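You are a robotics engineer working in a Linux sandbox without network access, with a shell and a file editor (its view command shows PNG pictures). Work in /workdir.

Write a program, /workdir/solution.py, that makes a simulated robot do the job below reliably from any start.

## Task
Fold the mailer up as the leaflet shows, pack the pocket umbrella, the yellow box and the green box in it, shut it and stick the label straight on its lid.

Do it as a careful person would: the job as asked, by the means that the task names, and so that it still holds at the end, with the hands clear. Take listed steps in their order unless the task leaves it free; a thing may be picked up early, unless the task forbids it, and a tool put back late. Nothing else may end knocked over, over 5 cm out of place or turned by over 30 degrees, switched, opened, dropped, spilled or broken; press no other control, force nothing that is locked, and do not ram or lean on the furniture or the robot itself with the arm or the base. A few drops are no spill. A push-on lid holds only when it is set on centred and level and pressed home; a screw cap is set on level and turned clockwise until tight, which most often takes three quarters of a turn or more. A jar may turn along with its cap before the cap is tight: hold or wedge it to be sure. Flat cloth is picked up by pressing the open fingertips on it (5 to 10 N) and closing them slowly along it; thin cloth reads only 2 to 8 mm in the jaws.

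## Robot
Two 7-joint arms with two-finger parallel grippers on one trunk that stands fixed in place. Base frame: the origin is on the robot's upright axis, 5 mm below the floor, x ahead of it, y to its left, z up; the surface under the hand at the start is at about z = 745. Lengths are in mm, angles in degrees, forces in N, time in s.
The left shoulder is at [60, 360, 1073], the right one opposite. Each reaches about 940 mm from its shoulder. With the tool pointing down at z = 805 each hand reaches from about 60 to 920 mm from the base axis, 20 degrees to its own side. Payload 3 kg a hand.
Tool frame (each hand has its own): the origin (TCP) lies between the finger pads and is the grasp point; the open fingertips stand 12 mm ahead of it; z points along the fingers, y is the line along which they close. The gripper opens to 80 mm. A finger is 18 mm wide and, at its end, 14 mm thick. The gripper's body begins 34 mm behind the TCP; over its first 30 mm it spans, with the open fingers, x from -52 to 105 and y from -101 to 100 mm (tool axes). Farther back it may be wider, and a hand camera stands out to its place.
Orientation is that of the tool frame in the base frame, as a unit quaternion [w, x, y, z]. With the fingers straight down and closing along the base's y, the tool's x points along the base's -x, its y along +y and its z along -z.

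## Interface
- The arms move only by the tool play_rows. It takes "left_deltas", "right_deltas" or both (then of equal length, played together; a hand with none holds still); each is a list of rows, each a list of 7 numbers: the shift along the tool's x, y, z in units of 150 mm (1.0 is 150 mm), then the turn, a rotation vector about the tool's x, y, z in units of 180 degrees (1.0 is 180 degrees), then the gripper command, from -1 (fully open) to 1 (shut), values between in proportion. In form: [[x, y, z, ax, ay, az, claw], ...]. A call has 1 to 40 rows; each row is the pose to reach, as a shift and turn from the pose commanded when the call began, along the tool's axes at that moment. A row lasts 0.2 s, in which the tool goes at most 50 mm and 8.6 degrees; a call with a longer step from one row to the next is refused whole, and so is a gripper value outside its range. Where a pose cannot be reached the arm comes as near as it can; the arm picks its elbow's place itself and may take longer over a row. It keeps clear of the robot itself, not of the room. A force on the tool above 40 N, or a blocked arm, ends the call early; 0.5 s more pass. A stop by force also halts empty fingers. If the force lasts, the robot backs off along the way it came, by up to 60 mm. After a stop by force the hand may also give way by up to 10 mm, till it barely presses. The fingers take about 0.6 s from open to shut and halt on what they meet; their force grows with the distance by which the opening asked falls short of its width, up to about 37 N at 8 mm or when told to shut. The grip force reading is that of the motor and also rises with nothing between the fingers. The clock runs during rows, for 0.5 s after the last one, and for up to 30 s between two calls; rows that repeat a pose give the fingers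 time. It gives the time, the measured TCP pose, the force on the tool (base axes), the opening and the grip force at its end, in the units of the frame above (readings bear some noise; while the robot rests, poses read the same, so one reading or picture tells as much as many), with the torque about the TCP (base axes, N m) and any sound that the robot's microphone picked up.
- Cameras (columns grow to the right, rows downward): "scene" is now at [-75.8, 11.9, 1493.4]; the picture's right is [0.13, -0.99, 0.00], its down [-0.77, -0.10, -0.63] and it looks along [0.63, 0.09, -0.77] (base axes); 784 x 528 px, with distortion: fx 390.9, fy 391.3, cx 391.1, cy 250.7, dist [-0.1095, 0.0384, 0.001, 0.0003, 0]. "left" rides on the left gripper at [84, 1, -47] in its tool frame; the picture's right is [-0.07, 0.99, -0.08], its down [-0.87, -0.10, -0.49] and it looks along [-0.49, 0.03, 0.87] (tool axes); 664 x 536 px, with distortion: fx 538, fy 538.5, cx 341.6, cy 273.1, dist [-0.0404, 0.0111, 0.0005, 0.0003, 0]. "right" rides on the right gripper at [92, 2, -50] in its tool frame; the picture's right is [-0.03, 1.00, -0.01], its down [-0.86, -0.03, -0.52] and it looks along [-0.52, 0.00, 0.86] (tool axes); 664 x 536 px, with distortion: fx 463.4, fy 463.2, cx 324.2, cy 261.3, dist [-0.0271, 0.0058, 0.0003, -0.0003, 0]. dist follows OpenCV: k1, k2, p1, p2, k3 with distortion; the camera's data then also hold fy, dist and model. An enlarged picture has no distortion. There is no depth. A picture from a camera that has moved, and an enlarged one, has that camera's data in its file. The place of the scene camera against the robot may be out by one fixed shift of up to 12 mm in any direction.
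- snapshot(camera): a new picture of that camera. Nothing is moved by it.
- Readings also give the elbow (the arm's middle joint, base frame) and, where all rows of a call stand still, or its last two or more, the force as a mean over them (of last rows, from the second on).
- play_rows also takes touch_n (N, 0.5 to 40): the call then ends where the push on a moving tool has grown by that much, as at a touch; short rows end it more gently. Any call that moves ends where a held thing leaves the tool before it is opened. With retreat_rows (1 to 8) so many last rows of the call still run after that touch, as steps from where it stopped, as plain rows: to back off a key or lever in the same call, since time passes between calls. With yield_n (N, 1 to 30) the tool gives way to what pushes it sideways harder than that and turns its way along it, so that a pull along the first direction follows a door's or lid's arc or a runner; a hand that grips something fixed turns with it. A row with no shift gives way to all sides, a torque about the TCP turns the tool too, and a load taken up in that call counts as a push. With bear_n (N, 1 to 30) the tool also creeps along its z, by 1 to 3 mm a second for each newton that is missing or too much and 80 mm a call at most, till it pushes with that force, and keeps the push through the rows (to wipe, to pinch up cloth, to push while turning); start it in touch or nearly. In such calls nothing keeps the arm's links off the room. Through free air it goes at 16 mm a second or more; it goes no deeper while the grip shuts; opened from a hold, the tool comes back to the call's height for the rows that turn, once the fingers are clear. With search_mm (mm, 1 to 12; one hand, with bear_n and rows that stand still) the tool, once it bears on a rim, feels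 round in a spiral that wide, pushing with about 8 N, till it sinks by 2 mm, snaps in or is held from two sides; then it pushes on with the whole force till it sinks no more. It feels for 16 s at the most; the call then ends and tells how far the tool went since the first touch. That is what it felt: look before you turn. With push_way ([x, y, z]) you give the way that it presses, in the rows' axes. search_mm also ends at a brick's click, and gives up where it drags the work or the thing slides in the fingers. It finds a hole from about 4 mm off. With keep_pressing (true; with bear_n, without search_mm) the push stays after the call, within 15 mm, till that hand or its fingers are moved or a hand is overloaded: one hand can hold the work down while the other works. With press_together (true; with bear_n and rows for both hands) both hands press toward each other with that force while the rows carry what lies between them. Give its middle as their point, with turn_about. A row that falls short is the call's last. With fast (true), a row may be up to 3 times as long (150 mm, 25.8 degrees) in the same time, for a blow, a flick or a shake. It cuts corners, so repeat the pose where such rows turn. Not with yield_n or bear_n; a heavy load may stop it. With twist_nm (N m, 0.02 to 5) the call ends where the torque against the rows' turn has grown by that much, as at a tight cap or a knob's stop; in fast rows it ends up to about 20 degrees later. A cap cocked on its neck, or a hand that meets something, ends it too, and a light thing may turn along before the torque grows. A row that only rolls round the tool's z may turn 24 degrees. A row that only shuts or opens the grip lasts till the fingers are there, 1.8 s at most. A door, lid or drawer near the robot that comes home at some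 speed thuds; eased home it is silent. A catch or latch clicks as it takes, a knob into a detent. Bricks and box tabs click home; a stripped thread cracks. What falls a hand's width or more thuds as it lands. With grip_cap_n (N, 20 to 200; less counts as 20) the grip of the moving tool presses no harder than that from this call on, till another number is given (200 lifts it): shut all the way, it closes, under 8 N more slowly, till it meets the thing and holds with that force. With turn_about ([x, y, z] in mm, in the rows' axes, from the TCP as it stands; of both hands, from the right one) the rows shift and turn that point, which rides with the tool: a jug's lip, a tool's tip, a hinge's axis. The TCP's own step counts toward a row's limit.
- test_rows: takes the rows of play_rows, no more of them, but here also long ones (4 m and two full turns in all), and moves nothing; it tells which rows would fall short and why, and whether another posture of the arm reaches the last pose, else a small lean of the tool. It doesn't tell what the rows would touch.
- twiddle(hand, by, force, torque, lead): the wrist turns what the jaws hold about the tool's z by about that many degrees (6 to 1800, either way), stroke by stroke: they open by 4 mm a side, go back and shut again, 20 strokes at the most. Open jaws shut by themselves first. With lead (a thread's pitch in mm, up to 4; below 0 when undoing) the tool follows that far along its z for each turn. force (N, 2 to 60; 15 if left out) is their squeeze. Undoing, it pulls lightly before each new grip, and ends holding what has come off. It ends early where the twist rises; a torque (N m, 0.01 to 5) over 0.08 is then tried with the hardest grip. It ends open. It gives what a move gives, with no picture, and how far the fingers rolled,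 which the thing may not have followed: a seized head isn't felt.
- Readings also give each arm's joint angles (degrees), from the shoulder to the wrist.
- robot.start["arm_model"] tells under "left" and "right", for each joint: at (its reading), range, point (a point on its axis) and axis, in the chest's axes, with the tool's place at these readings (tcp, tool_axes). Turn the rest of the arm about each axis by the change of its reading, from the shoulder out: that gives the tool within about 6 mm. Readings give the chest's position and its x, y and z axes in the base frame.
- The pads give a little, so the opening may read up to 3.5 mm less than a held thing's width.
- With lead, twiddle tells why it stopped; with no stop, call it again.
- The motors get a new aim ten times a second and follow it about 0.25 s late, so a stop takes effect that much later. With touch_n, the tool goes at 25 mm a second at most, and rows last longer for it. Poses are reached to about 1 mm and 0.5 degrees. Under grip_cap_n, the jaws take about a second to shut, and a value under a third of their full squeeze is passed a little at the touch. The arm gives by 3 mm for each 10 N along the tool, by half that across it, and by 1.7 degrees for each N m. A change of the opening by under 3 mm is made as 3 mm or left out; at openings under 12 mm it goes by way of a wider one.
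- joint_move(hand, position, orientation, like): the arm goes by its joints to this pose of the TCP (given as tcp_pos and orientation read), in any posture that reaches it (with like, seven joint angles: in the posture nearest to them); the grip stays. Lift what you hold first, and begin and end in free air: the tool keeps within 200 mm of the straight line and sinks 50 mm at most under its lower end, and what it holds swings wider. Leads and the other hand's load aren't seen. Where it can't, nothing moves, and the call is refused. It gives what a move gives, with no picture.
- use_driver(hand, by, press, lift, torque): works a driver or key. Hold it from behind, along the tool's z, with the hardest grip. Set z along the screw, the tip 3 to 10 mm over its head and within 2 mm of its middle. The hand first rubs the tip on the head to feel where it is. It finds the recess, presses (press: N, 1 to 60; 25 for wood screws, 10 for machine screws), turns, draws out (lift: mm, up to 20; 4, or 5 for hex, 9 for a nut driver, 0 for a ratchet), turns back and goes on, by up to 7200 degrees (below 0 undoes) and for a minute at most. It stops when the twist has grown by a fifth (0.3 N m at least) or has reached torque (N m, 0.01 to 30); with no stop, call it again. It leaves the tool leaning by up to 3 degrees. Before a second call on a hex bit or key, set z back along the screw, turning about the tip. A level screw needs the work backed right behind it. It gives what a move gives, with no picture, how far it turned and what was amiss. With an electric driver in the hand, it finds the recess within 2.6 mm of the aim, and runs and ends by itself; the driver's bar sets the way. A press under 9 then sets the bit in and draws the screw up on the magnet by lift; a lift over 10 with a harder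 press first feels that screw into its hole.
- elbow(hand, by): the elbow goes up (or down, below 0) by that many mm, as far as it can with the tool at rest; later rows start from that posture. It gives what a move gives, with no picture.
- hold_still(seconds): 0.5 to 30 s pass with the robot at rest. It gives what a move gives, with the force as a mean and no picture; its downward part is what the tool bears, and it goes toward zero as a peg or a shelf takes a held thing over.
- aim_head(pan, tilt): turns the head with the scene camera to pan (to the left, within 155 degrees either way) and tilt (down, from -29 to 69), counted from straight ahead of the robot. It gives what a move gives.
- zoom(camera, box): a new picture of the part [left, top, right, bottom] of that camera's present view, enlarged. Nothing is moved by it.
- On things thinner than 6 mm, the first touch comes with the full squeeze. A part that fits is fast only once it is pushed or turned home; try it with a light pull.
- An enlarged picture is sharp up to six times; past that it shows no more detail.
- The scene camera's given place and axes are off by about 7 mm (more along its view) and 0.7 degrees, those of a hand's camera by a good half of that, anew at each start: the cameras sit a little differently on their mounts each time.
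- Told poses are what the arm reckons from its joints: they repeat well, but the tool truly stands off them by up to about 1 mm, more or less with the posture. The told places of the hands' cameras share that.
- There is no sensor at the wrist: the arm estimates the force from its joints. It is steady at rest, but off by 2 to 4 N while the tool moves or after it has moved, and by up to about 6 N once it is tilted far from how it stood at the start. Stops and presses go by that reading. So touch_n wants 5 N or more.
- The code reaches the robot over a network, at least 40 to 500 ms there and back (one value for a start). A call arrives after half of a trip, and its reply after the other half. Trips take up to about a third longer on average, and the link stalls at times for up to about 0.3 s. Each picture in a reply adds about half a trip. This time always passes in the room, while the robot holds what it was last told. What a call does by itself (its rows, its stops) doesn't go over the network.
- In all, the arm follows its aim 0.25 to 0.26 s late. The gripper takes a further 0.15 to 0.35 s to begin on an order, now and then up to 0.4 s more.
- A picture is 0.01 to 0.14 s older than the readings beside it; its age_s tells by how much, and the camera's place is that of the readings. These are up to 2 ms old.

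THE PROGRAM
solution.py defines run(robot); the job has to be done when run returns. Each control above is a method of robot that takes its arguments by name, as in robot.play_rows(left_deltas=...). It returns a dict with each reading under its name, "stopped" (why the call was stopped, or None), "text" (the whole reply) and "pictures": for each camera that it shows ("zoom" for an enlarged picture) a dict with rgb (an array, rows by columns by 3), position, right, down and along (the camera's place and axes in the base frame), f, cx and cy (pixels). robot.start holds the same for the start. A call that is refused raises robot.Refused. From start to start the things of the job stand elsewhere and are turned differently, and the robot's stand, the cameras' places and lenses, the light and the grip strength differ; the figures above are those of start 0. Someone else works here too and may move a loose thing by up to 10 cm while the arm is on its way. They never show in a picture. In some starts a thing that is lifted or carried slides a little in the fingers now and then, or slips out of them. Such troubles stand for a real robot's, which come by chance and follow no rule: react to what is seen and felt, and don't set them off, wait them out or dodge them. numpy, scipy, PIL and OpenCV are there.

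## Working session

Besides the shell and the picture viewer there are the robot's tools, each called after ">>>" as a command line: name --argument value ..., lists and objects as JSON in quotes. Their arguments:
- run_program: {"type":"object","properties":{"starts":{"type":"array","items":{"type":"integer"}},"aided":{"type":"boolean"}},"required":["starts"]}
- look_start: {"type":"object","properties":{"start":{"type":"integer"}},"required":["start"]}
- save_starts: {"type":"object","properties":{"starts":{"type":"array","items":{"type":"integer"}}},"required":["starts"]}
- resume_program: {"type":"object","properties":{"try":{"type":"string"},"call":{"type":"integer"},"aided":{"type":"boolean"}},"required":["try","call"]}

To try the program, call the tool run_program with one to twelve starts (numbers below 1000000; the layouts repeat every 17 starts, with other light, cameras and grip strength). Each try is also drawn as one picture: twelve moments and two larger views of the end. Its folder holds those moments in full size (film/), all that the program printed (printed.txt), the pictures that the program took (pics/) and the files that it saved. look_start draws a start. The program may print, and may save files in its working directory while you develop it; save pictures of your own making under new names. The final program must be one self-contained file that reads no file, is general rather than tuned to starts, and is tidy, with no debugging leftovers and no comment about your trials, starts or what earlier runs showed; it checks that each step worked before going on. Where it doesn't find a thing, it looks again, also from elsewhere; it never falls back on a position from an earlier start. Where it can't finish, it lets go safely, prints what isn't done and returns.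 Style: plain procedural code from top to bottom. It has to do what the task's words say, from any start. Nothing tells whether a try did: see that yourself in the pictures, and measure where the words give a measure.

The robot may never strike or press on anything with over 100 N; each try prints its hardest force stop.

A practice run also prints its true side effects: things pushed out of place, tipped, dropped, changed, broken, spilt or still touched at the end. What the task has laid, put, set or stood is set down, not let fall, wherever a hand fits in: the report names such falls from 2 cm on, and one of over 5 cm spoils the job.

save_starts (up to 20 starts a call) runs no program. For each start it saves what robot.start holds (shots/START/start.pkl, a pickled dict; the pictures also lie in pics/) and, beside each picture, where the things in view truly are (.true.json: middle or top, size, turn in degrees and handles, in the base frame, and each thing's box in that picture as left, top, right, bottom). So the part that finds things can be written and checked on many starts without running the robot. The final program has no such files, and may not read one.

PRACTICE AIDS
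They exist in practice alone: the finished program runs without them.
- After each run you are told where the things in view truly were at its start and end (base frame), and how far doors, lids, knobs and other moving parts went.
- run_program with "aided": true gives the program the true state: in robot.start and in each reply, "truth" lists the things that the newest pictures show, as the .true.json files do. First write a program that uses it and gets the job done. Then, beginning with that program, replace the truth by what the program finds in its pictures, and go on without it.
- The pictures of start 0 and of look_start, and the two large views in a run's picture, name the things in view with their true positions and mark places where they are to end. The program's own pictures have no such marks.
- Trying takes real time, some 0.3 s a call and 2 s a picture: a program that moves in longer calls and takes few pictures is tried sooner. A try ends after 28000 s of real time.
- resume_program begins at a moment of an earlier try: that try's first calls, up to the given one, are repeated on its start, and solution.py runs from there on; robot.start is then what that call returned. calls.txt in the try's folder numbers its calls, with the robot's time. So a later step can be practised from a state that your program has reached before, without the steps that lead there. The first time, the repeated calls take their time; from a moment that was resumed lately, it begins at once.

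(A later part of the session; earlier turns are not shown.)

View /workdir/runs/002_start0/z0.png

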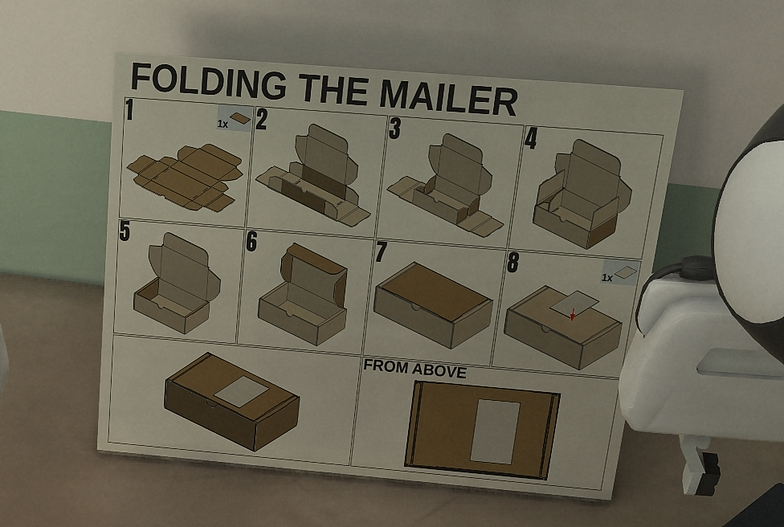

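View /workdir/runs/002_start0/z1.png

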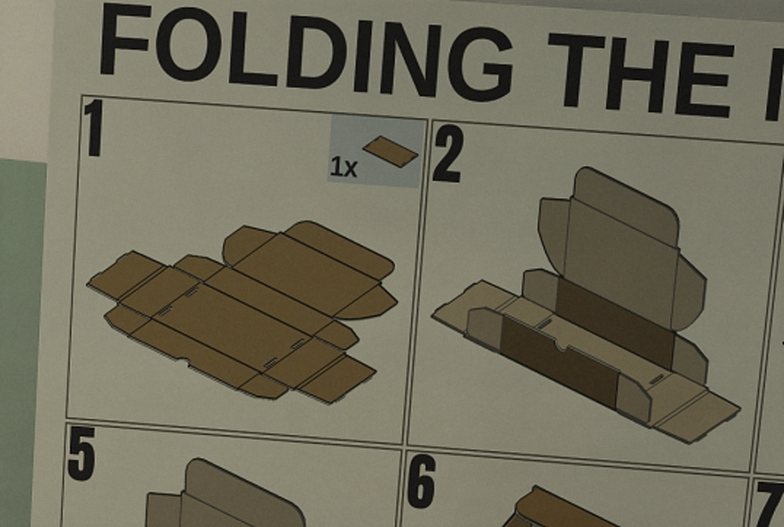

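View /workdir/runs/002_start0/z2.png

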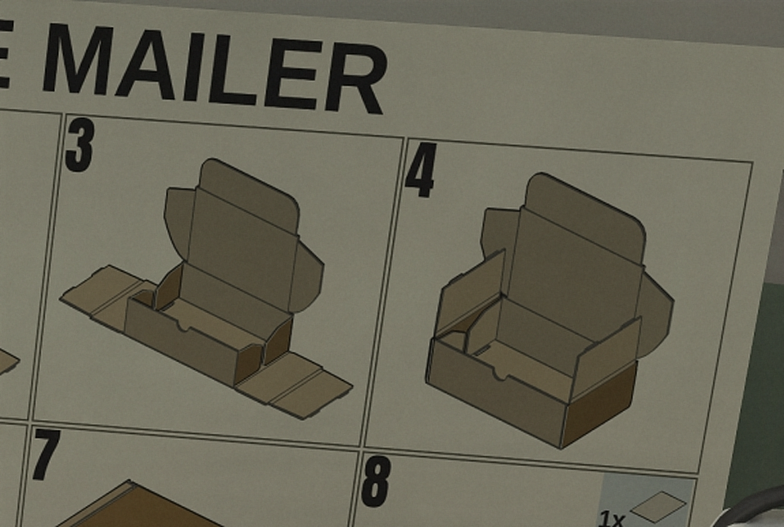

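View /workdir/runs/002_start0/z3.png

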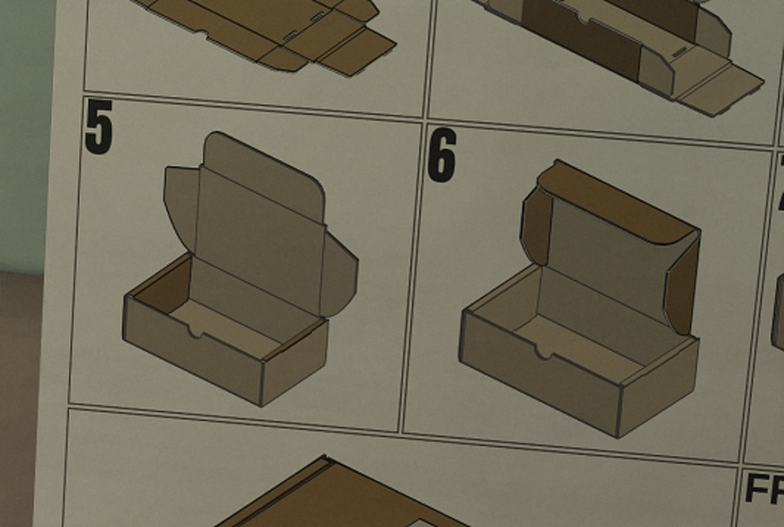

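View /workdir/runs/002_start0/z6.png

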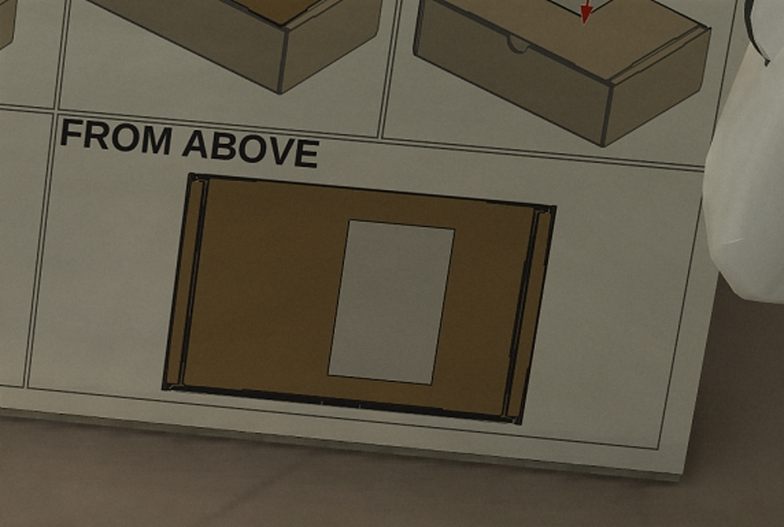

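View /workdir/runs/002_start0/z7.png

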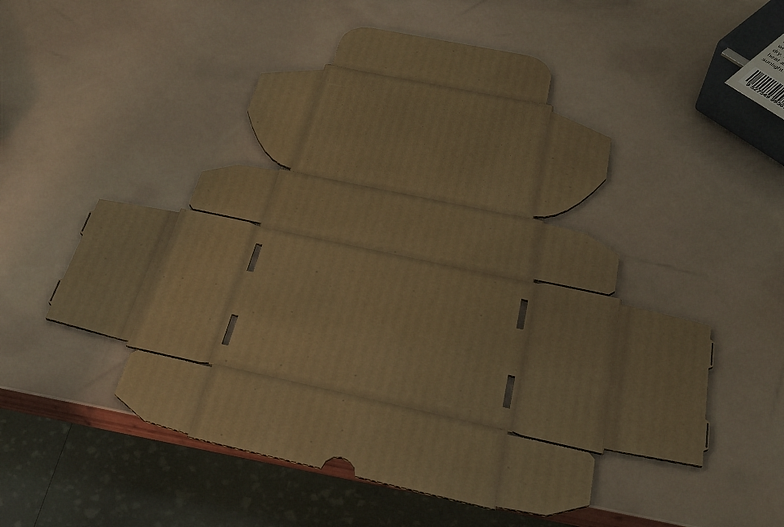

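View /workdir/runs/002_start0/z8.png

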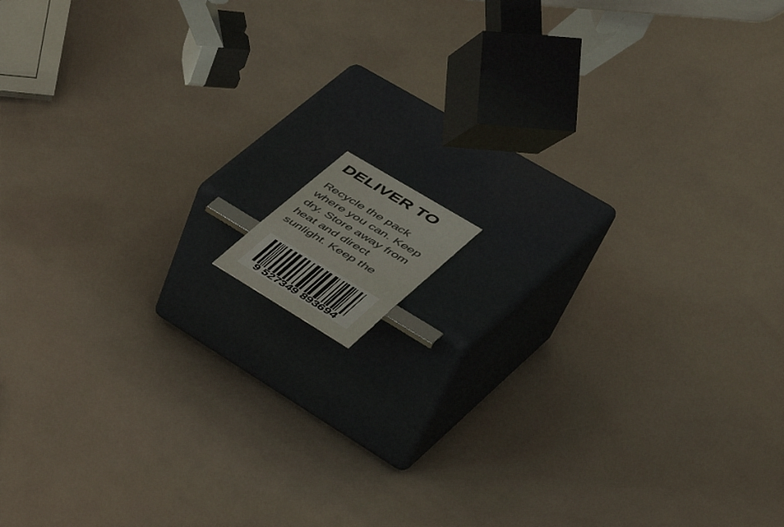

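View /workdir/runs/002_start0/film.png

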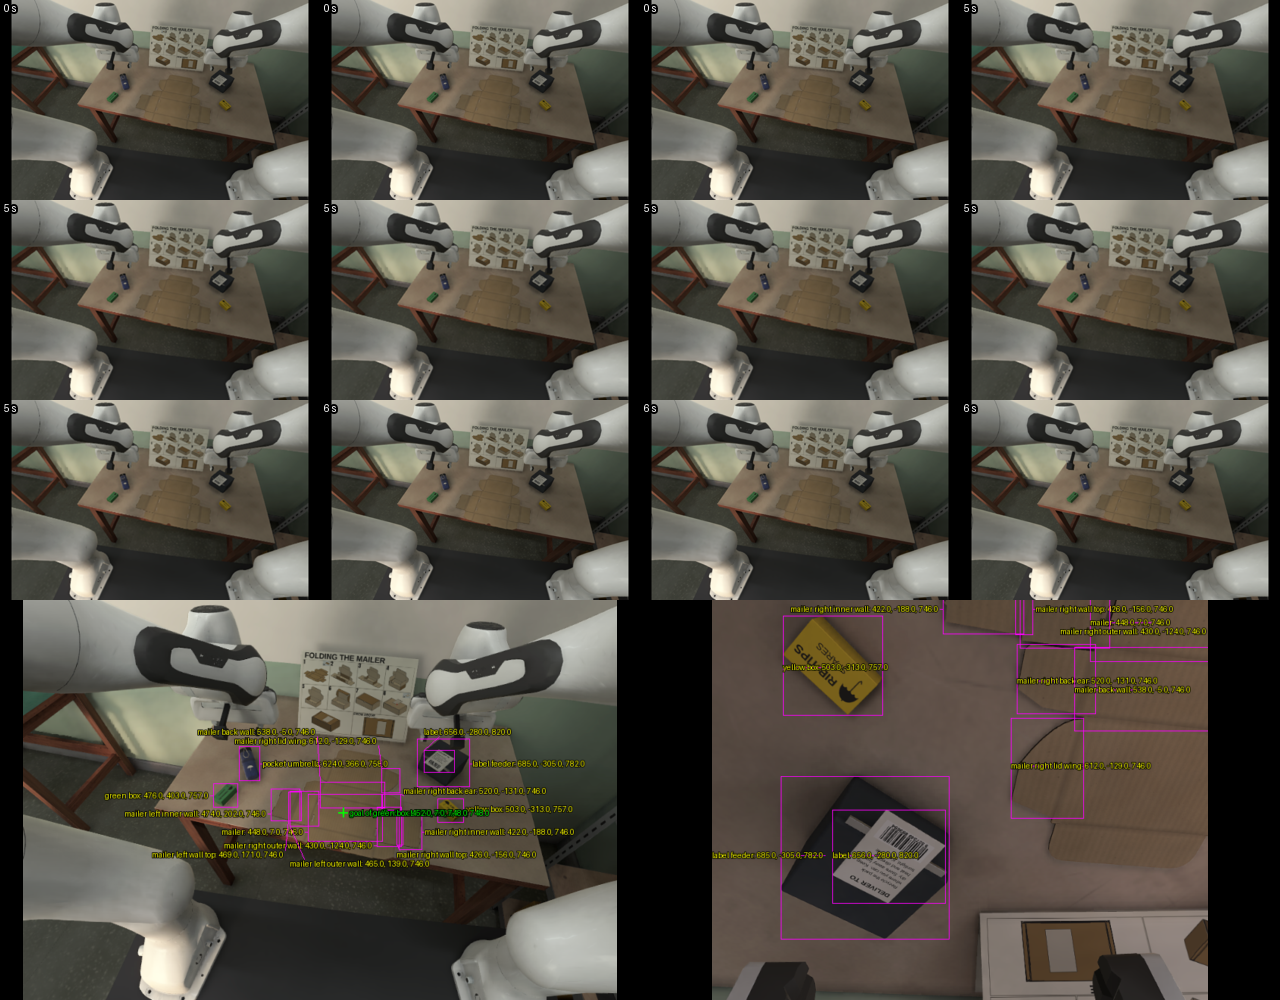

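```bash
cd /workdir && python3 - <<'E'
import json,pickle,numpy as np
from PIL import Image
ims=[]
names=set()
for s in range(17):
    T={}
    for c in('scene','left','right'):
        for t in json.load(open(f'shots/{s}/pics/000_{c}.true.json'))['things']: T[t['name']]=t
    names|=set(T)
    d=pickle.load(open(f'shots/{s}/start.pkl','rb'))
    print(s,d['left_tcp_pos'],d['right_tcp_pos'],d['chest position'],d['head pan, tilt'],d['pictures']['scene']['position'],[ (d['pictures'][c]['rgb'].shape,d['pictures'][c]['f']) for c in ('scene','left','right')])
    for n in('mailer','mailer inside','pocket umbrella','yellow box','green box','label','label feeder'):
        t=T.get(n)
        if t: print('    ',n,t.get('centre',t.get('top')),t['size'],t['yaw'],t.get('tilt'))
    ims.append(d['pictures']['scene']['rgb'])
print(names)
print(d['pictures']['scene'].keys())
for k in range(3):
    sub=ims[k*6:k*6+6]
    W=Image.new('RGB',(784*2,528*3))
    for i,im in enumerate(sub): W.paste(Image.fromarray(im),(784*(i%2),528*(i//2)))
    W.save(f'pics/m{k}.png')
E
```

```text
0 [474.6, 289.9, 1035.3] [541.2, -218.8, 1005.8] [-0.0, -0.1, 1072.9] [7.7, 50.8] [ -75.8   11.9 1493.4] [((528, 784, 3), 390.9), ((536, 664, 3), 538.0), ((536, 664, 3), 463.4)]
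     mailer [448.0, 7.0, 746.0] [206.0, 123.0, 3.0] -98.0 0
     mailer inside [452.0, 7.0, 748.0] [162.0, 96.0] -98.0 None
     pocket umbrella [624.0, 366.0, 758.0] [147.0, 49.0, 26.0] 28.0 0
     yellow box [503.0, -313.0, 757.0] [65.0, 37.0, 23.0] -140.0 0
     green box [476.0, 403.0, 757.0] [71.0, 37.0, 24.0] 157.0 0
     label [656.0, -280.0, 820.0] [60.0, 90.0, 0.0] -130.0 0
     label feeder [685.0, -305.0, 782.0] [120.0, 118.0, 75.0] -130.0 0
1 [530.0, 112.8, 1063.5] [508.0, -316.5, 1009.7] [-0.1, -0.1, 1072.9] [-5.5, 50.1] [ -74.5   -8.6 1494.5] [((528, 784, 3), 343.9), ((536, 664, 3), 535.7), ((536, 664, 3), 420.0)]
     mailer [443.0, -82.0, 743.0] [206.0, 123.0, 3.0] -105.0 0
     mailer inside [447.0, -83.0, 744.0] [162.0, 96.0] -105.0 None
     pocket umbrella [644.0, 210.0, 754.0] [147.0, 49.0, 26.0] -65.0 0
     yellow box [668.0, 362.0, 752.0] [64.0, 37.0, 21.0] -12.0 0
     green box [361.0, -380.0, 753.0] [67.0, 34.0, 23.0] -114.0 0
     label [652.0, -321.0, 816.0] [60.0, 90.0, 0.0] -101.0 0
     label feeder [689.0, -328.0, 779.0] [120.0, 118.0, 75.0] -101.0 0
2 [585.8, 207.4, 1006.9] [514.5, -179.2, 1073.7] [0.0, 0.2, 1073.0] [-0.8, 49.5] [-7.3500e+01 -1.3000e+00  1.4954e+03] [((528, 784, 3), 470.7), ((536, 664, 3), 501.9), ((536, 664, 3), 478.8)]
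     mailer [541.0, -32.0, 748.0] [206.0, 123.0, 3.0] 103.0 0
     mailer inside [537.0, -33.0, 750.0] [162.0, 96.0] 103.0 None
     pocket umbrella [609.0, 430.0, 760.0] [147.0, 49.0, 26.0] -65.0 0
     yellow box [541.0, 294.0, 758.0] [60.0, 35.0, 22.0] 149.0 0
     green box [438.0, -290.0, 758.0] [72.0, 37.0, 23.0] -79.0 0
     label [534.0, -370.0, 822.0] [60.0, 90.0, 0.0] -53.0 0
     label feeder [564.0, -347.0, 784.0] [120.0, 118.0, 75.0] -53.0 0
3 [491.9, 282.3, 1043.9] [504.8, -169.1, 1040.3] [0.2, -0.0, 1073.1] [-1.0, 50.7] [ -74.9   -1.5 1493.6] [((528, 784, 3), 379.2), ((536, 664, 3), 435.7), ((536, 664, 3), 493.6)]
     mailer [485.0, 46.0, 743.0] [206.0, 123.0, 3.0] -107.0 0
     mailer inside [489.0, 45.0, 744.0] [162.0, 96.0] -107.0 None
     pocket umbrella [605.0, 329.0, 754.0] [147.0, 49.0, 26.0] -161.0 0
     yellow box [603.0, 430.0, 753.0] [67.0, 39.0, 22.0] -132.0 0
     green box [474.0, -385.0, 754.0] [73.0, 38.0, 25.0] 108.0 0
     label [623.0, -274.0, 816.0] [60.0, 90.0, 0.0] -108.0 0
     label feeder [660.0, -286.0, 779.0] [120.0, 118.0, 75.0] -108.0 0
4 [425.1, 318.3, 1085.1] [406.5, -53.4, 1047.8] [0.1, 0.0, 1073.0] [3.7, 51.1] [ -75.5    5.8 1492.9] [((528, 784, 3), 364.0), ((536, 664, 3), 505.4), ((536, 664, 3), 461.6)]
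     mailer [504.0, 141.0, 744.0] [206.0, 123.0, 3.0] -97.0 0
     mailer inside [508.0, 140.0, 745.0] [162.0, 96.0] -97.0 None
     pocket umbrella [662.0, 352.0, 755.0] [147.0, 49.0, 26.0] -125.0 0
     yellow box [433.0, -137.0, 753.0] [67.0, 39.0, 20.0] 158.0 0
     green box [441.0, 425.0, 754.0] [71.0, 36.0, 23.0] -64.0 0
     label [566.0, -255.0, 817.0] [60.0, 90.0, 0.0] -107.0 0
5 [569.8, 311.5, 1047.1] [580.3, -273.9, 987.5] [-0.1, 0.1, 1072.9] [-6.6, 46.3] [ -70.5  -10.9 1500.7] [((528, 784, 3), 354.3), ((536, 664, 3), 519.2), ((536, 664, 3), 486.5)]
     mailer [593.0, 94.0, 734.0] [206.0, 123.0, 3.0] 141.0 0
     mailer inside [590.0, 91.0, 736.0] [162.0, 96.0] 141.0 None
     pocket umbrella [637.0, 312.0, 746.0] [147.0, 49.0, 26.0] -77.0 0
     yellow box [490.0, 294.0, 744.0] [57.0, 33.0, 22.0] -143.0 0
     green box [586.0, -468.0, 746.0] [75.0, 39.0, 26.0] -23.0 0
     label [758.0, -387.0, 808.0] [60.0, 90.0, 0.0] -117.0 0
     label feeder [792.0, -404.0, 770.0] [120.0, 118.0, 75.0] -117.0 0
6 [624.3, 309.6, 1065.0] [518.6, -169.2, 1047.9] [-0.1, -0.1, 1073.0] [-2.9, 50.0] [ -74.2   -4.6 1494.7] [((528, 784, 3), 354.0), ((536, 664, 3), 483.3), ((536, 664, 3), 478.2)]
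     mailer [528.0, -36.0, 751.0] [206.0, 123.0, 3.0] -25.0 0
     mailer inside [530.0, -33.0, 753.0] [162.0, 96.0] -25.0 None
     pocket umbrella [555.0, 336.0, 763.0] [147.0, 49.0, 26.0] 100.0 0
     yellow box [526.0, -251.0, 761.0] [60.0, 35.0, 23.0] -72.0 0
     green box [449.0, 327.0, 761.0] [68.0, 35.0, 22.0] -53.0 0
     label [624.0, -331.0, 825.0] [60.0, 90.0, 0.0] -70.0 0
     label feeder [660.0, -318.0, 787.0] [120.0, 118.0, 75.0] -70.0 0
7 [537.4, 320.9, 1017.3] [502.3, -176.9, 1082.4] [0.1, -0.2, 1072.9] [2.7, 49.9] [ -74.     4.2 1494.9] [((528, 784, 3), 406.8), ((536, 664, 3), 530.6), ((536, 664, 3), 480.3)]
     mailer [499.0, 30.0, 747.0] [206.0, 123.0, 3.0] 42.0 0
     mailer inside [496.0, 33.0, 749.0] [162.0, 96.0] 42.0 None
     pocket umbrella [570.0, 427.0, 759.0] [147.0, 49.0, 26.0] -38.0 0
     yellow box [635.0, 287.0, 757.0] [67.0, 39.0, 22.0] -5.0 0
     green box [442.0, -216.0, 758.0] [66.0, 34.0, 24.0] 119.0 0
     label [605.0, -327.0, 821.0] [60.0, 90.0, 0.0] -119.0 0
8 [634.8, 235.3, 1038.7] [521.7, -290.7, 1051.4] [-0.2, -0.0, 1072.9] [-0.6, 53.5] [-7.8400e+01 -9.0000e-01  1.4893e+03] [((528, 784, 3), 442.0), ((536, 664, 3), 418.4), ((536, 664, 3), 450.9)]
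     mailer [424.0, -41.0, 732.0] [206.0, 123.0, 3.0] -76.0 0
     mailer inside [428.0, -40.0, 734.0] [162.0, 96.0] -76.0 None
     pocket umbrella [516.0, 371.0, 743.0] [147.0, 49.0, 26.0] 130.0 0
     yellow box [290.0, 270.0, 741.0] [59.0, 34.0, 21.0] -67.0 0
     green box [353.0, -289.0, 742.0] [70.0, 36.0, 23.0] 146.0 0
     label [626.0, -342.0, 806.0] [60.0, 90.0, 0.0] -96.0 0
     label feeder [664.0, -346.0, 768.0] [120.0, 118.0, 75.0] -96.0 0
9 [444.4, 263.1, 1026.1] [560.2, -141.9, 1058.6] [0.1, -0.0, 1072.9] [3.6, 51.8] [ -76.4    5.5 1491.9] [((528, 784, 3), 423.5), ((536, 664, 3), 467.7), ((536, 664, 3), 481.6)]
     mailer [426.0, 68.0, 740.0] [206.0, 123.0, 3.0] -72.0 0
     mailer inside [430.0, 69.0, 742.0] [162.0, 96.0] -72.0 None
     pocket umbrella [650.0, 374.0, 751.0] [147.0, 49.0, 26.0] -84.0 0
     yellow box [426.0, 417.0, 750.0] [58.0, 34.0, 23.0] -126.0 0
     green box [464.0, -199.0, 751.0] [67.0, 34.0, 24.0] 44.0 0
     label [628.0, -191.0, 814.0] [60.0, 90.0, 0.0] -86.0 0
     label feeder [666.0, -188.0, 776.0] [120.0, 118.0, 75.0] -86.0 0
10 [547.6, 307.4, 1089.7] [628.2, -240.6, 1007.2] [-0.1, -0.1, 1072.8] [2.0, 56.0] [ -81.7    2.9 1485.6] [((528, 784, 3), 459.1), ((536, 664, 3), 496.7), ((536, 664, 3), 434.1)]
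     mailer [406.0, 46.0, 748.0] [206.0, 123.0, 3.0] -75.0 0
     mailer inside [410.0, 47.0, 750.0] [162.0, 96.0] -75.0 None
     pocket umbrella [410.0, 414.0, 760.0] [147.0, 49.0, 26.0] -107.0 0
     yellow box [516.0, 348.0, 758.0] [58.0, 34.0, 22.0] 144.0 0
     green box [302.0, -269.0, 759.0] [69.0, 35.0, 24.0] -22.0 0
     label [381.0, -331.0, 822.0] [60.0, 90.0, 0.0] -113.0 0
     label feeder [416.0, -346.0, 784.0] [120.0, 118.0, 75.0] -113.0 0
11 [477.6, 472.0, 1063.5] [485.5, 10.9, 1057.3] [-0.1, 0.1, 1073.0] [14.6, 54.6] [ -82.5   21.3 1487.7] [((528, 784, 3), 469.9), ((536, 664, 3), 503.9), ((536, 664, 3), 509.3)]
     mailer [467.0, 166.0, 743.0] [206.0, 123.0, 3.0] -2.0 0
     mailer inside [467.0, 170.0, 744.0] [162.0, 96.0] -2.0 None
     pocket umbrella [528.0, 591.0, 754.0] [147.0, 49.0, 26.0] 119.0 0
     green box [323.0, -83.0, 753.0] [69.0, 35.0, 24.0] -81.0 0
     label [490.0, -182.0, 816.0] [60.0, 90.0, 0.0] -85.0 0
     label feeder [527.0, -179.0, 779.0] [120.0, 118.0, 75.0] -85.0 0
12 [591.2, 127.5, 1015.0] [469.3, -246.9, 1000.3] [-0.1, 0.1, 1072.9] [0.1, 50.5] [-7.4600e+01  2.0000e-01  1.4939e+03] [((528, 784, 3), 487.3), ((536, 664, 3), 503.1), ((536, 664, 3), 512.5)]
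     mailer [644.0, -81.0, 750.0] [206.0, 123.0, 3.0] 69.0 0
     mailer inside [640.0, -80.0, 752.0] [162.0, 96.0] 69.0 None
     pocket umbrella [554.0, 376.0, 762.0] [147.0, 49.0, 26.0] -14.0 0
     yellow box [574.0, 222.0, 760.0] [62.0, 36.0, 22.0] 81.0 0
     green box [447.0, -356.0, 760.0] [65.0, 34.0, 22.0] -126.0 0
     label [537.0, -423.0, 824.0] [60.0, 90.0, 0.0] -80.0 0
     label feeder [574.0, -416.0, 786.0] [120.0, 118.0, 75.0] -80.0 0
13 [509.0, 193.1, 978.5] [595.6, -240.6, 1040.2] [-0.0, 0.1, 1073.0] [-7.3, 44.8] [ -69.   -12.2 1503.1] [((528, 784, 3), 371.9), ((536, 664, 3), 503.4), ((536, 664, 3), 550.3)]
     mailer [637.0, -44.0, 739.0] [206.0, 123.0, 3.0] 141.0 0
     mailer inside [634.0, -47.0, 741.0] [162.0, 96.0] 141.0 None
     pocket umbrella [770.0, 370.0, 750.0] [147.0, 49.0, 26.0] 63.0 0
     yellow box [581.0, -418.0, 748.0] [58.0, 34.0, 21.0] 56.0 0
     green box [634.0, 238.0, 750.0] [72.0, 37.0, 24.0] -59.0 0
     label [756.0, -347.0, 813.0] [60.0, 90.0, 0.0] -80.0 0
14 [525.4, 136.4, 1069.3] [533.0, -265.5, 985.3] [0.0, -0.0, 1072.9] [-4.6, 51.3] [ -75.9   -7.1 1492.7] [((528, 784, 3), 422.7), ((536, 664, 3), 430.3), ((536, 664, 3), 463.3)]
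     mailer [429.0, -67.0, 748.0] [206.0, 123.0, 3.0] -90.0 0
     mailer inside [433.0, -67.0, 750.0] [162.0, 96.0] -90.0 None
     pocket umbrella [711.0, 260.0, 760.0] [147.0, 49.0, 26.0] 83.0 0
     yellow box [376.0, -401.0, 758.0] [59.0, 34.0, 23.0] 104.0 0
     green box [483.0, 343.0, 759.0] [70.0, 36.0, 25.0] 50.0 0
     label [503.0, -400.0, 822.0] [60.0, 90.0, 0.0] -118.0 0
     label feeder [537.0, -418.0, 784.0] [120.0, 118.0, 75.0] -118.0 0
15 [446.9, 258.6, 997.7] [555.8, -229.5, 1069.5] [-0.0, -0.1, 1073.1] [2.8, 48.3] [ -72.1    4.6 1497.4] [((528, 784, 3), 462.0), ((536, 664, 3), 515.1), ((536, 664, 3), 498.5)]
     mailer [533.0, 74.0, 734.0] [206.0, 123.0, 3.0] -84.0 0
     mailer inside [537.0, 74.0, 735.0] [162.0, 96.0] -84.0 None
     pocket umbrella [733.0, 348.0, 745.0] [147.0, 49.0, 26.0] -75.0 0
     yellow box [611.0, -193.0, 744.0] [62.0, 36.0, 23.0] 61.0 0
     green box [427.0, 300.0, 745.0] [70.0, 36.0, 24.0] 76.0 0
     label [691.0, -352.0, 807.0] [60.0, 90.0, 0.0] -93.0 0
     label feeder [728.0, -354.0, 770.0] [120.0, 118.0, 75.0] -93.0 0
16 [620.6, 245.9, 1062.2] [507.8, -331.1, 1052.0] [0.1, -0.1, 1073.1] [1.9, 52.9] [ -77.7    2.9 1490.2] [((528, 784, 3), 392.7), ((536, 664, 3), 476.9), ((536, 664, 3), 498.6)]
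     mailer [478.0, -62.0, 739.0] [206.0, 123.0, 3.0] -60.0 0
     mailer inside [481.0, -60.0, 740.0] [162.0, 96.0] -60.0 None
     pocket umbrella [548.0, 335.0, 750.0] [147.0, 49.0, 26.0] 126.0 0
     yellow box [476.0, -403.0, 749.0] [65.0, 38.0, 23.0] 175.0 0
     green box [513.0, 198.0, 749.0] [73.0, 38.0, 24.0] -43.0 0
     label [593.0, -342.0, 812.0] [60.0, 90.0, 0.0] -63.0 0
     label feeder [627.0, -325.0, 775.0] [120.0, 118.0, 75.0] -63.0 0
{'leaflet', 'mailer right lid wing', 'mailer right wall top', 'green box', 'label feeder', 'mailer right inner wall', 'mailer left front ear', 'mailer back wall', 'pocket umbrella', 'mailer right outer wall', 'mailer left back ear', 'yellow box', 'mailer inside', 'mailer right front ear', 'mailer left outer wall', 'mailer lid', 'mailer right back ear', 'label', 'mailer left inner wall', 'mailer left lid wing', 'mailer', 'mailer front wall', 'mailer left wall top', 'mailer tuck flap'}
dict_keys(['position', 'right', 'down', 'along', 'f', 'cx', 'cy', 'fy', 'dist', 'model', 'age_s', 'rgb'])
```

View /workdir/pics/m0.png

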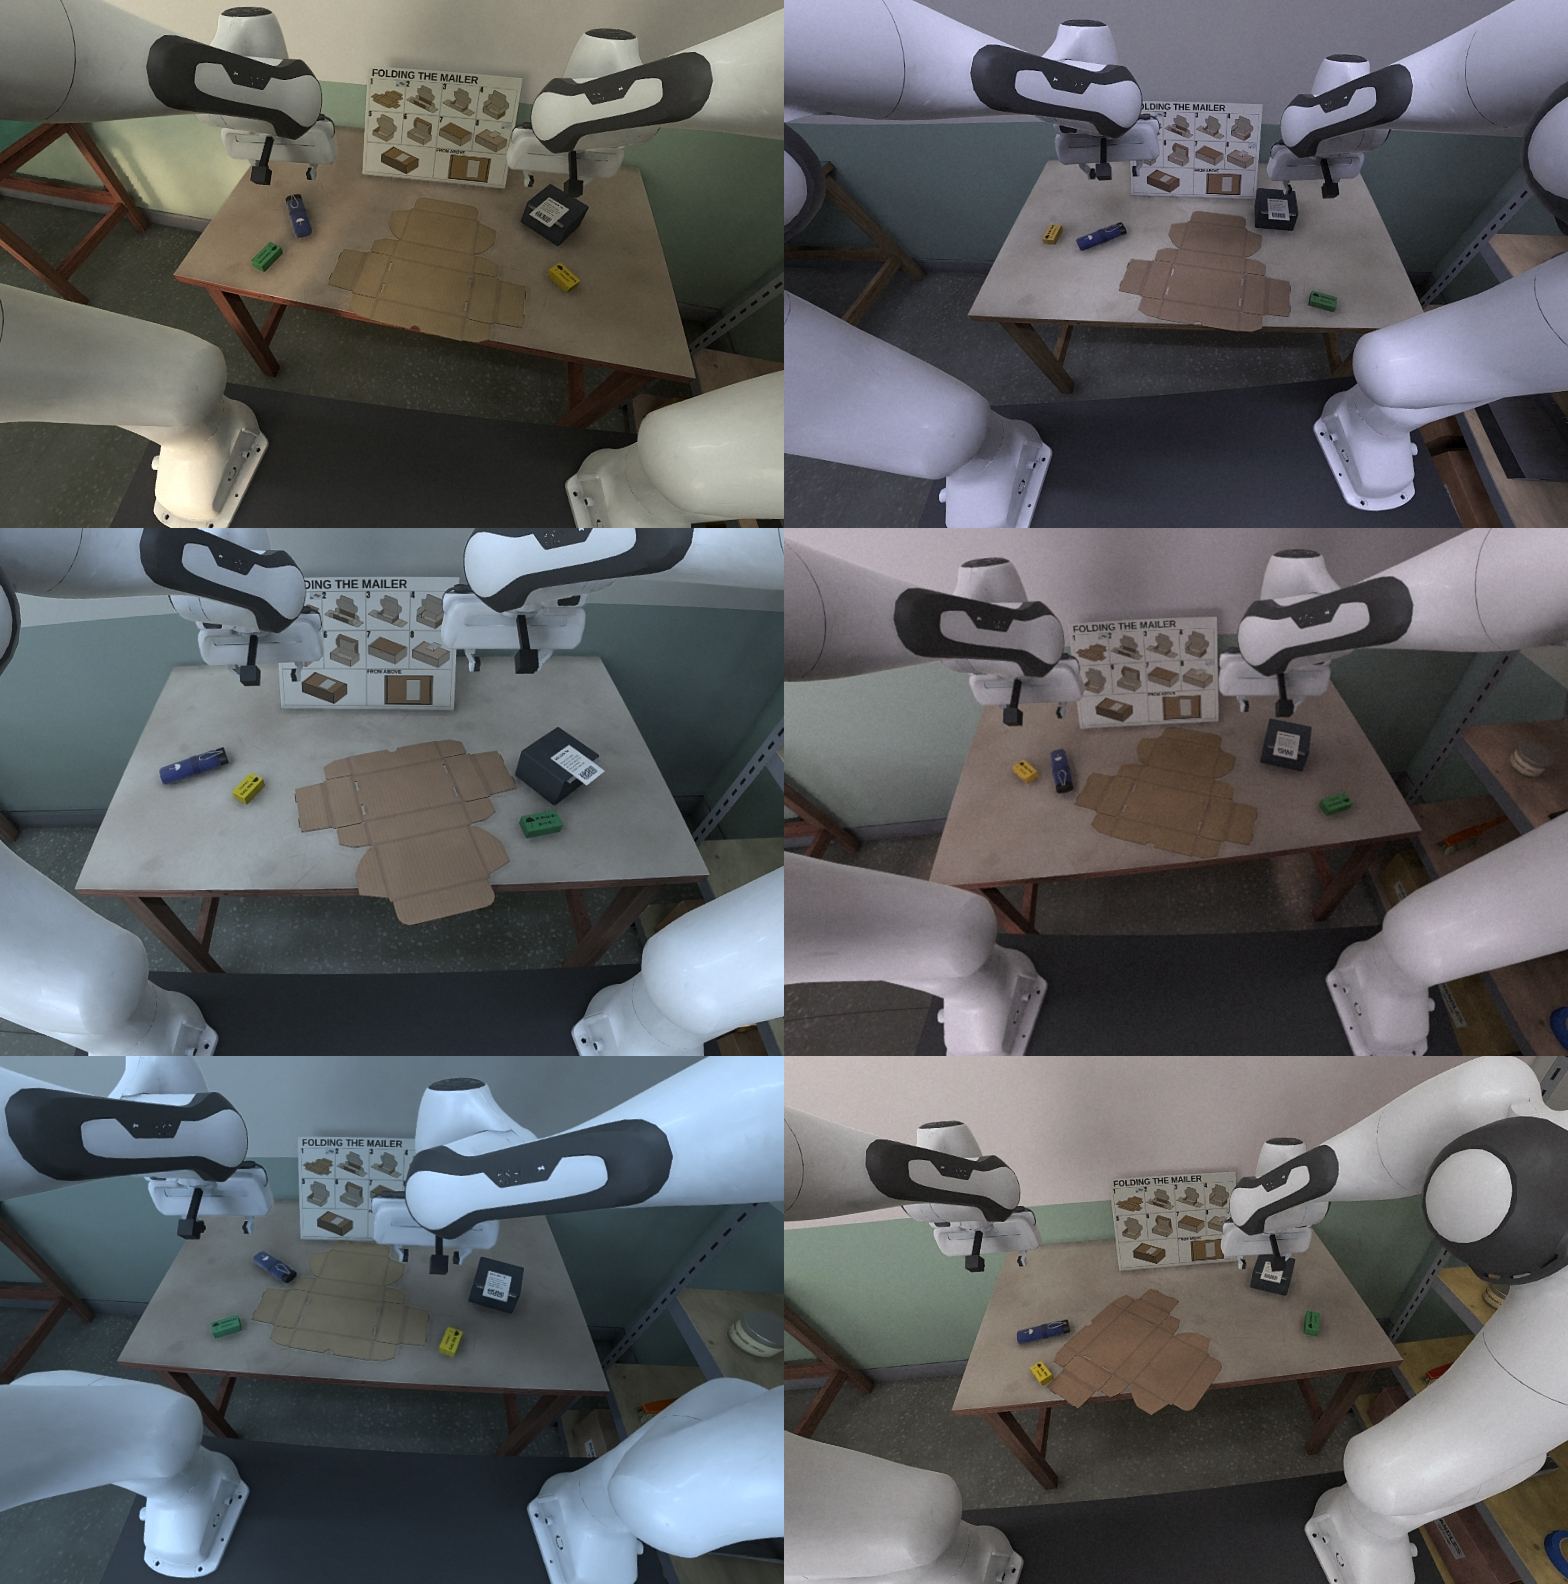

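View /workdir/pics/m1.png

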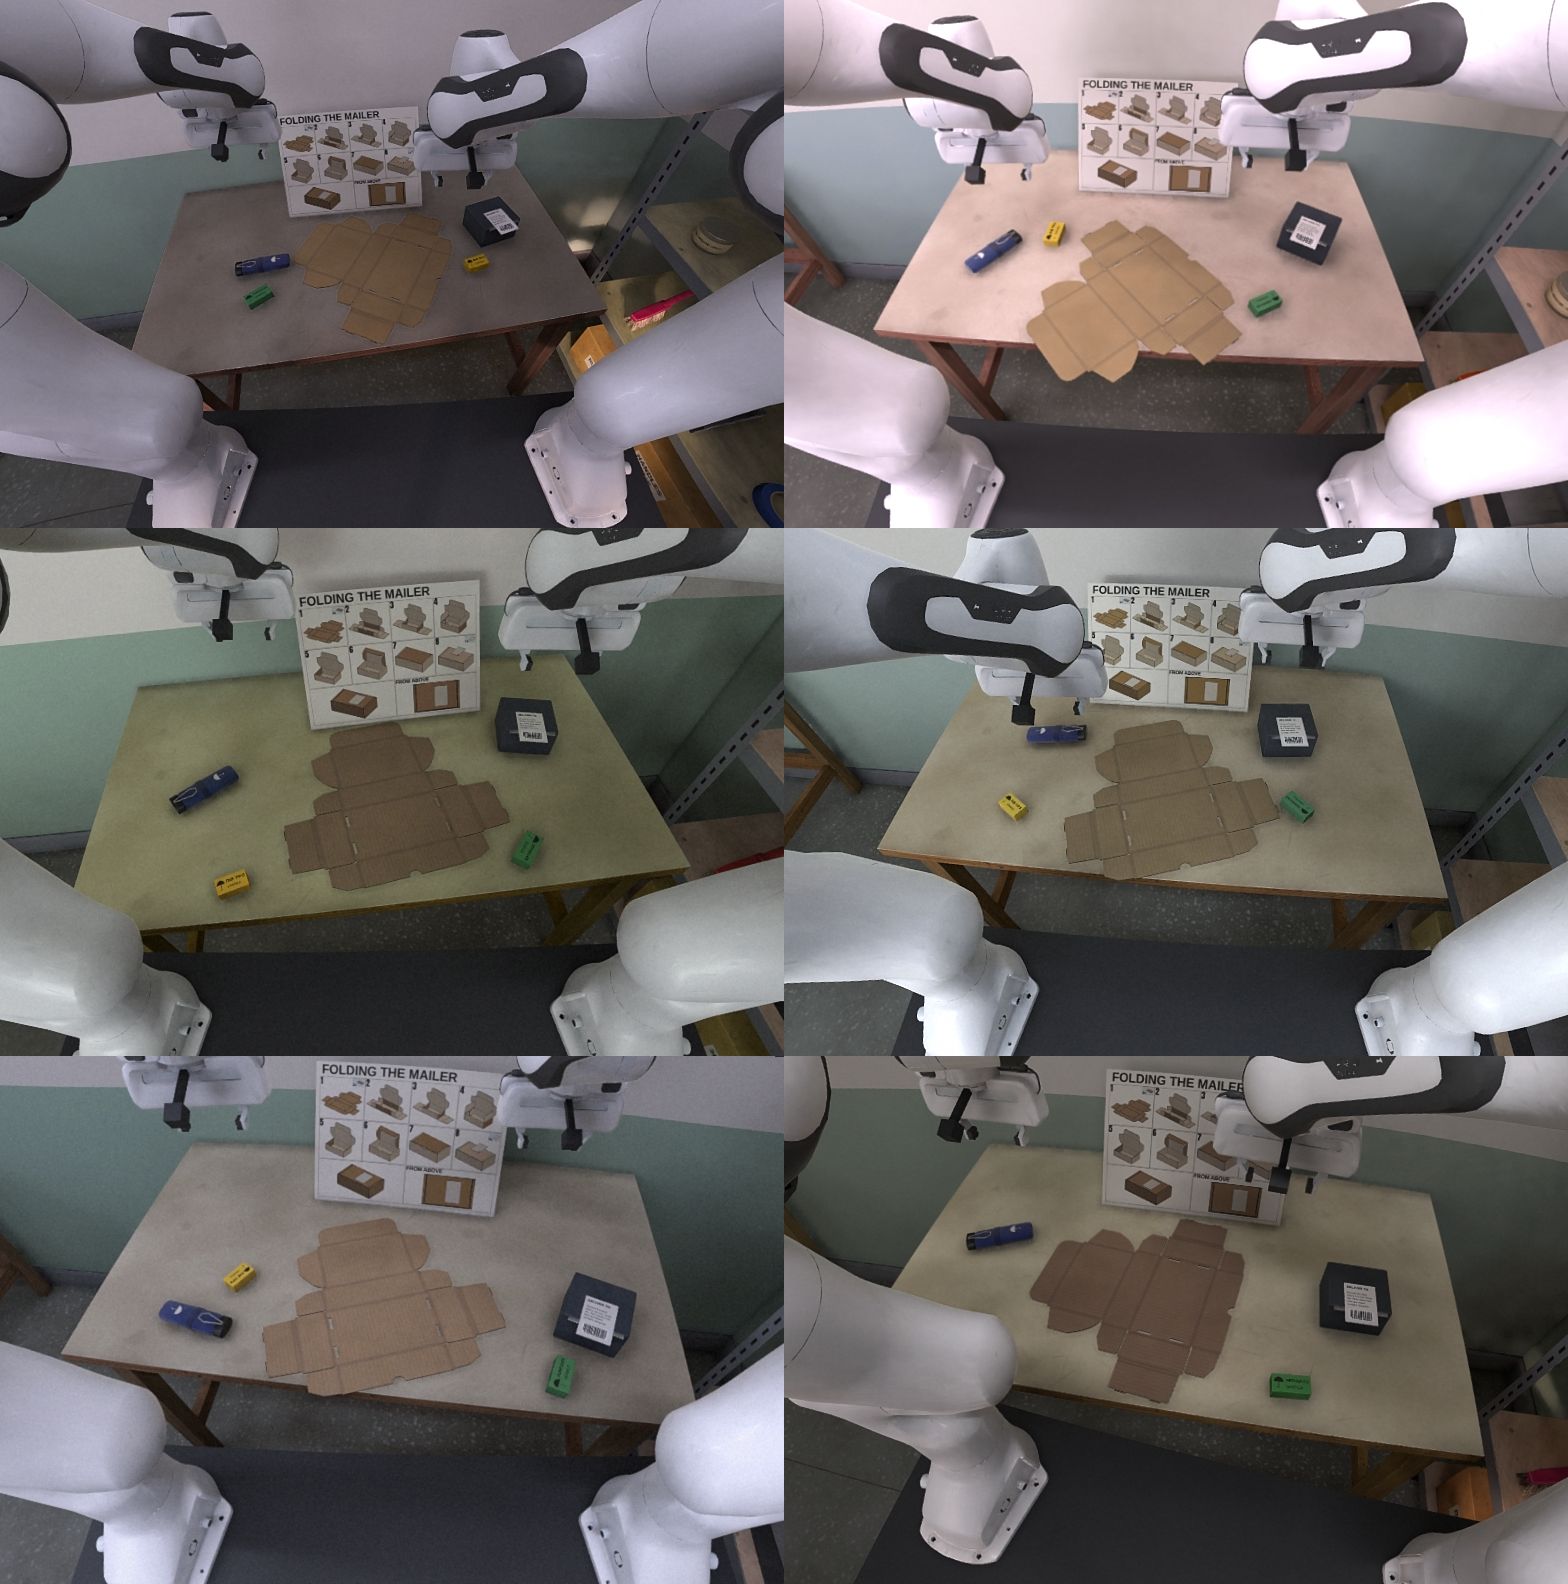

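```bash
cd /workdir && python3 - <<'E'
import json,pickle,numpy as np,collections
G=collections.defaultdict(lambda:collections.defaultdict(list))
for s in range(17):
    T={}
    for c in('scene','left','right'):
        for t in json.load(open(f'shots/{s}/pics/000_{c}.true.json'))['things']: T[t['name']]=t
    m=T['mailer'];a=np.radians(m['yaw']);R=np.array([[np.cos(a),-np.sin(a),0],[np.sin(a),np.cos(a),0],[0,0,1]]);c=np.array(m['centre'])
    print(s,len(T),T.get('leaflet'))
    for n,t in T.items():
        if 'pivot' in t:
            G[n]['centre'].append(R.T@(t['centre']-c));G[n]['pivot'].append(R.T@(t['pivot']-c));G[n]['axis'].append(R.T@t['axis'])
            G[n]['so'].append(t['shut_open']+[t['now']])
            if 'handles' in t:G[n]['h'].append(R.T@(t['handles'][0]-c))
for n in sorted(G):
    print(n,len(G[n]['centre']),{k:np.round(np.mean(v,0),1).tolist() for k,v in G[n].items()})
E
cat runs/002_start0/calls.txt
```

```text
0 16 None
1 16 None
2 16 None
3 16 None
4 16 None
5 16 None
6 16 None
7 16 None
8 16 None
9 16 None
10 16 {'name': 'leaflet', 'centre': [836.0, 6.0, 879.0], 'size': [420.0, 193.0, 265.0], 'yaw': -97.0, 'tilt': 0, 'foot_top_z': [747.0, 1012.0], 'box': [351, 196, 683, 544]}
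11 16 None
12 16 None
13 16 None
14 16 None
15 16 None
16 16 None
mailer back wall 6 {'centre': [0.0, 90.8, 0.0], 'pivot': [0.1, 61.7, 0.0], 'axis': [1.0, 0.0, 0.0], 'so': [90.0, 0.0, 0.0]}
mailer front wall 6 {'centre': [0.4, -90.0, 0.0], 'pivot': [0.3, -61.6, 0.0], 'axis': [-1.0, 0.0, 0.0], 'so': [90.0, 0.0, 0.0]}
mailer left back ear 11 {'centre': [-127.4, 88.9, 0.0], 'pivot': [-100.2, 91.0, 0.0], 'axis': [-0.0, 1.0, 0.0], 'so': [90.0, 0.0, 0.0], 'h': [-149.6, 84.8, 0.0]}
mailer left front ear 7 {'centre': [-127.1, -89.0, 0.0], 'pivot': [-100.0, -91.3, 0.0], 'axis': [0.0, 1.0, 0.0], 'so': [90.0, 0.0, 0.0], 'h': [-149.2, -85.1, 0.0]}
mailer left inner wall 9 {'centre': [-196.7, -0.4, 0.0], 'pivot': [-168.1, -0.3, 0.0], 'axis': [-0.0, 1.0, 0.0], 'so': [90.0, 0.0, 0.0], 'h': [-217.5, -0.4, 0.0]}
mailer left lid wing 9 {'centre': [-113.8, 180.7, 0.0], 'pivot': [-92.3, 177.6, 0.0], 'axis': [-0.0, 1.0, 0.0], 'so': [90.0, 0.0, 0.0], 'h': [-133.2, 194.0, 0.0]}
mailer left outer wall 9 {'centre': [-132.4, -0.3, 0.0], 'pivot': [-103.5, -0.2, 0.0], 'axis': [-0.0, 1.0, 0.0], 'so': [90.0, 0.0, 0.0]}
mailer left wall top 8 {'centre': [-164.9, -0.3, 0.0], 'pivot': [-161.2, -0.2, 0.0], 'axis': [-0.0, 1.0, 0.0], 'so': [90.0, 0.0, 0.0]}
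mailer lid 7 {'centre': [-0.4, 179.6, 0.0], 'pivot': [-0.1, 119.6, 0.0], 'axis': [1.0, 0.0, 0.0], 'so': [90.0, 0.0, 0.0]}
mailer right back ear 12 {'centre': [126.9, 89.7, 0.0], 'pivot': [99.5, 91.7, 0.0], 'axis': [0.0, -1.0, 0.0], 'so': [90.0, 0.0, 0.0], 'h': [149.0, 85.9, 0.0]}
mailer right front ear 9 {'centre': [127.4, -88.8, 0.0], 'pivot': [100.4, -91.0, 0.0], 'axis': [0.0, -1.0, 0.0], 'so': [90.0, 0.0, 0.0], 'h': [149.7, -84.9, 0.0]}
mailer right inner wall 16 {'centre': [196.5, 0.4, 0.0], 'pivot': [168.0, 0.5, 0.0], 'axis': [0.0, -1.0, 0.0], 'so': [90.0, 0.0, 0.0], 'h': [217.4, 0.6, 0.0]}
mailer right lid wing 9 {'centre': [112.9, 181.4, 0.0], 'pivot': [91.2, 178.2, 0.0], 'axis': [0.0, -1.0, 0.0], 'so': [90.0, 0.0, 0.0], 'h': [132.1, 194.9, 0.0]}
mailer right outer wall 14 {'centre': [132.7, 0.4, 0.0], 'pivot': [103.2, 0.4, 0.0], 'axis': [0.0, -1.0, 0.0], 'so': [90.0, 0.0, 0.0]}
mailer right wall top 17 {'centre': [164.9, 0.5, 0.0], 'pivot': [161.3, 0.5, 0.0], 'axis': [0.0, -1.0, 0.0], 'so': [90.0, 0.0, 0.0]}
mailer tuck flap 7 {'centre': [-0.3, 264.8, 0.0], 'pivot': [-0.3, 239.0, 0.0], 'axis': [1.0, 0.0, 0.0], 'so': [90.0, 0.0, 0.0], 'h': [-0.4, 282.3, 0.0]}
1 0.2 s zoom
2 0.9 s zoom
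3 1.6 s zoom
4 2.3 s zoom
5 3.0 s zoom
6 3.6 s zoom
7 4.3 s zoom
8 5.0 s zoom
9 5.7 s zoom
```

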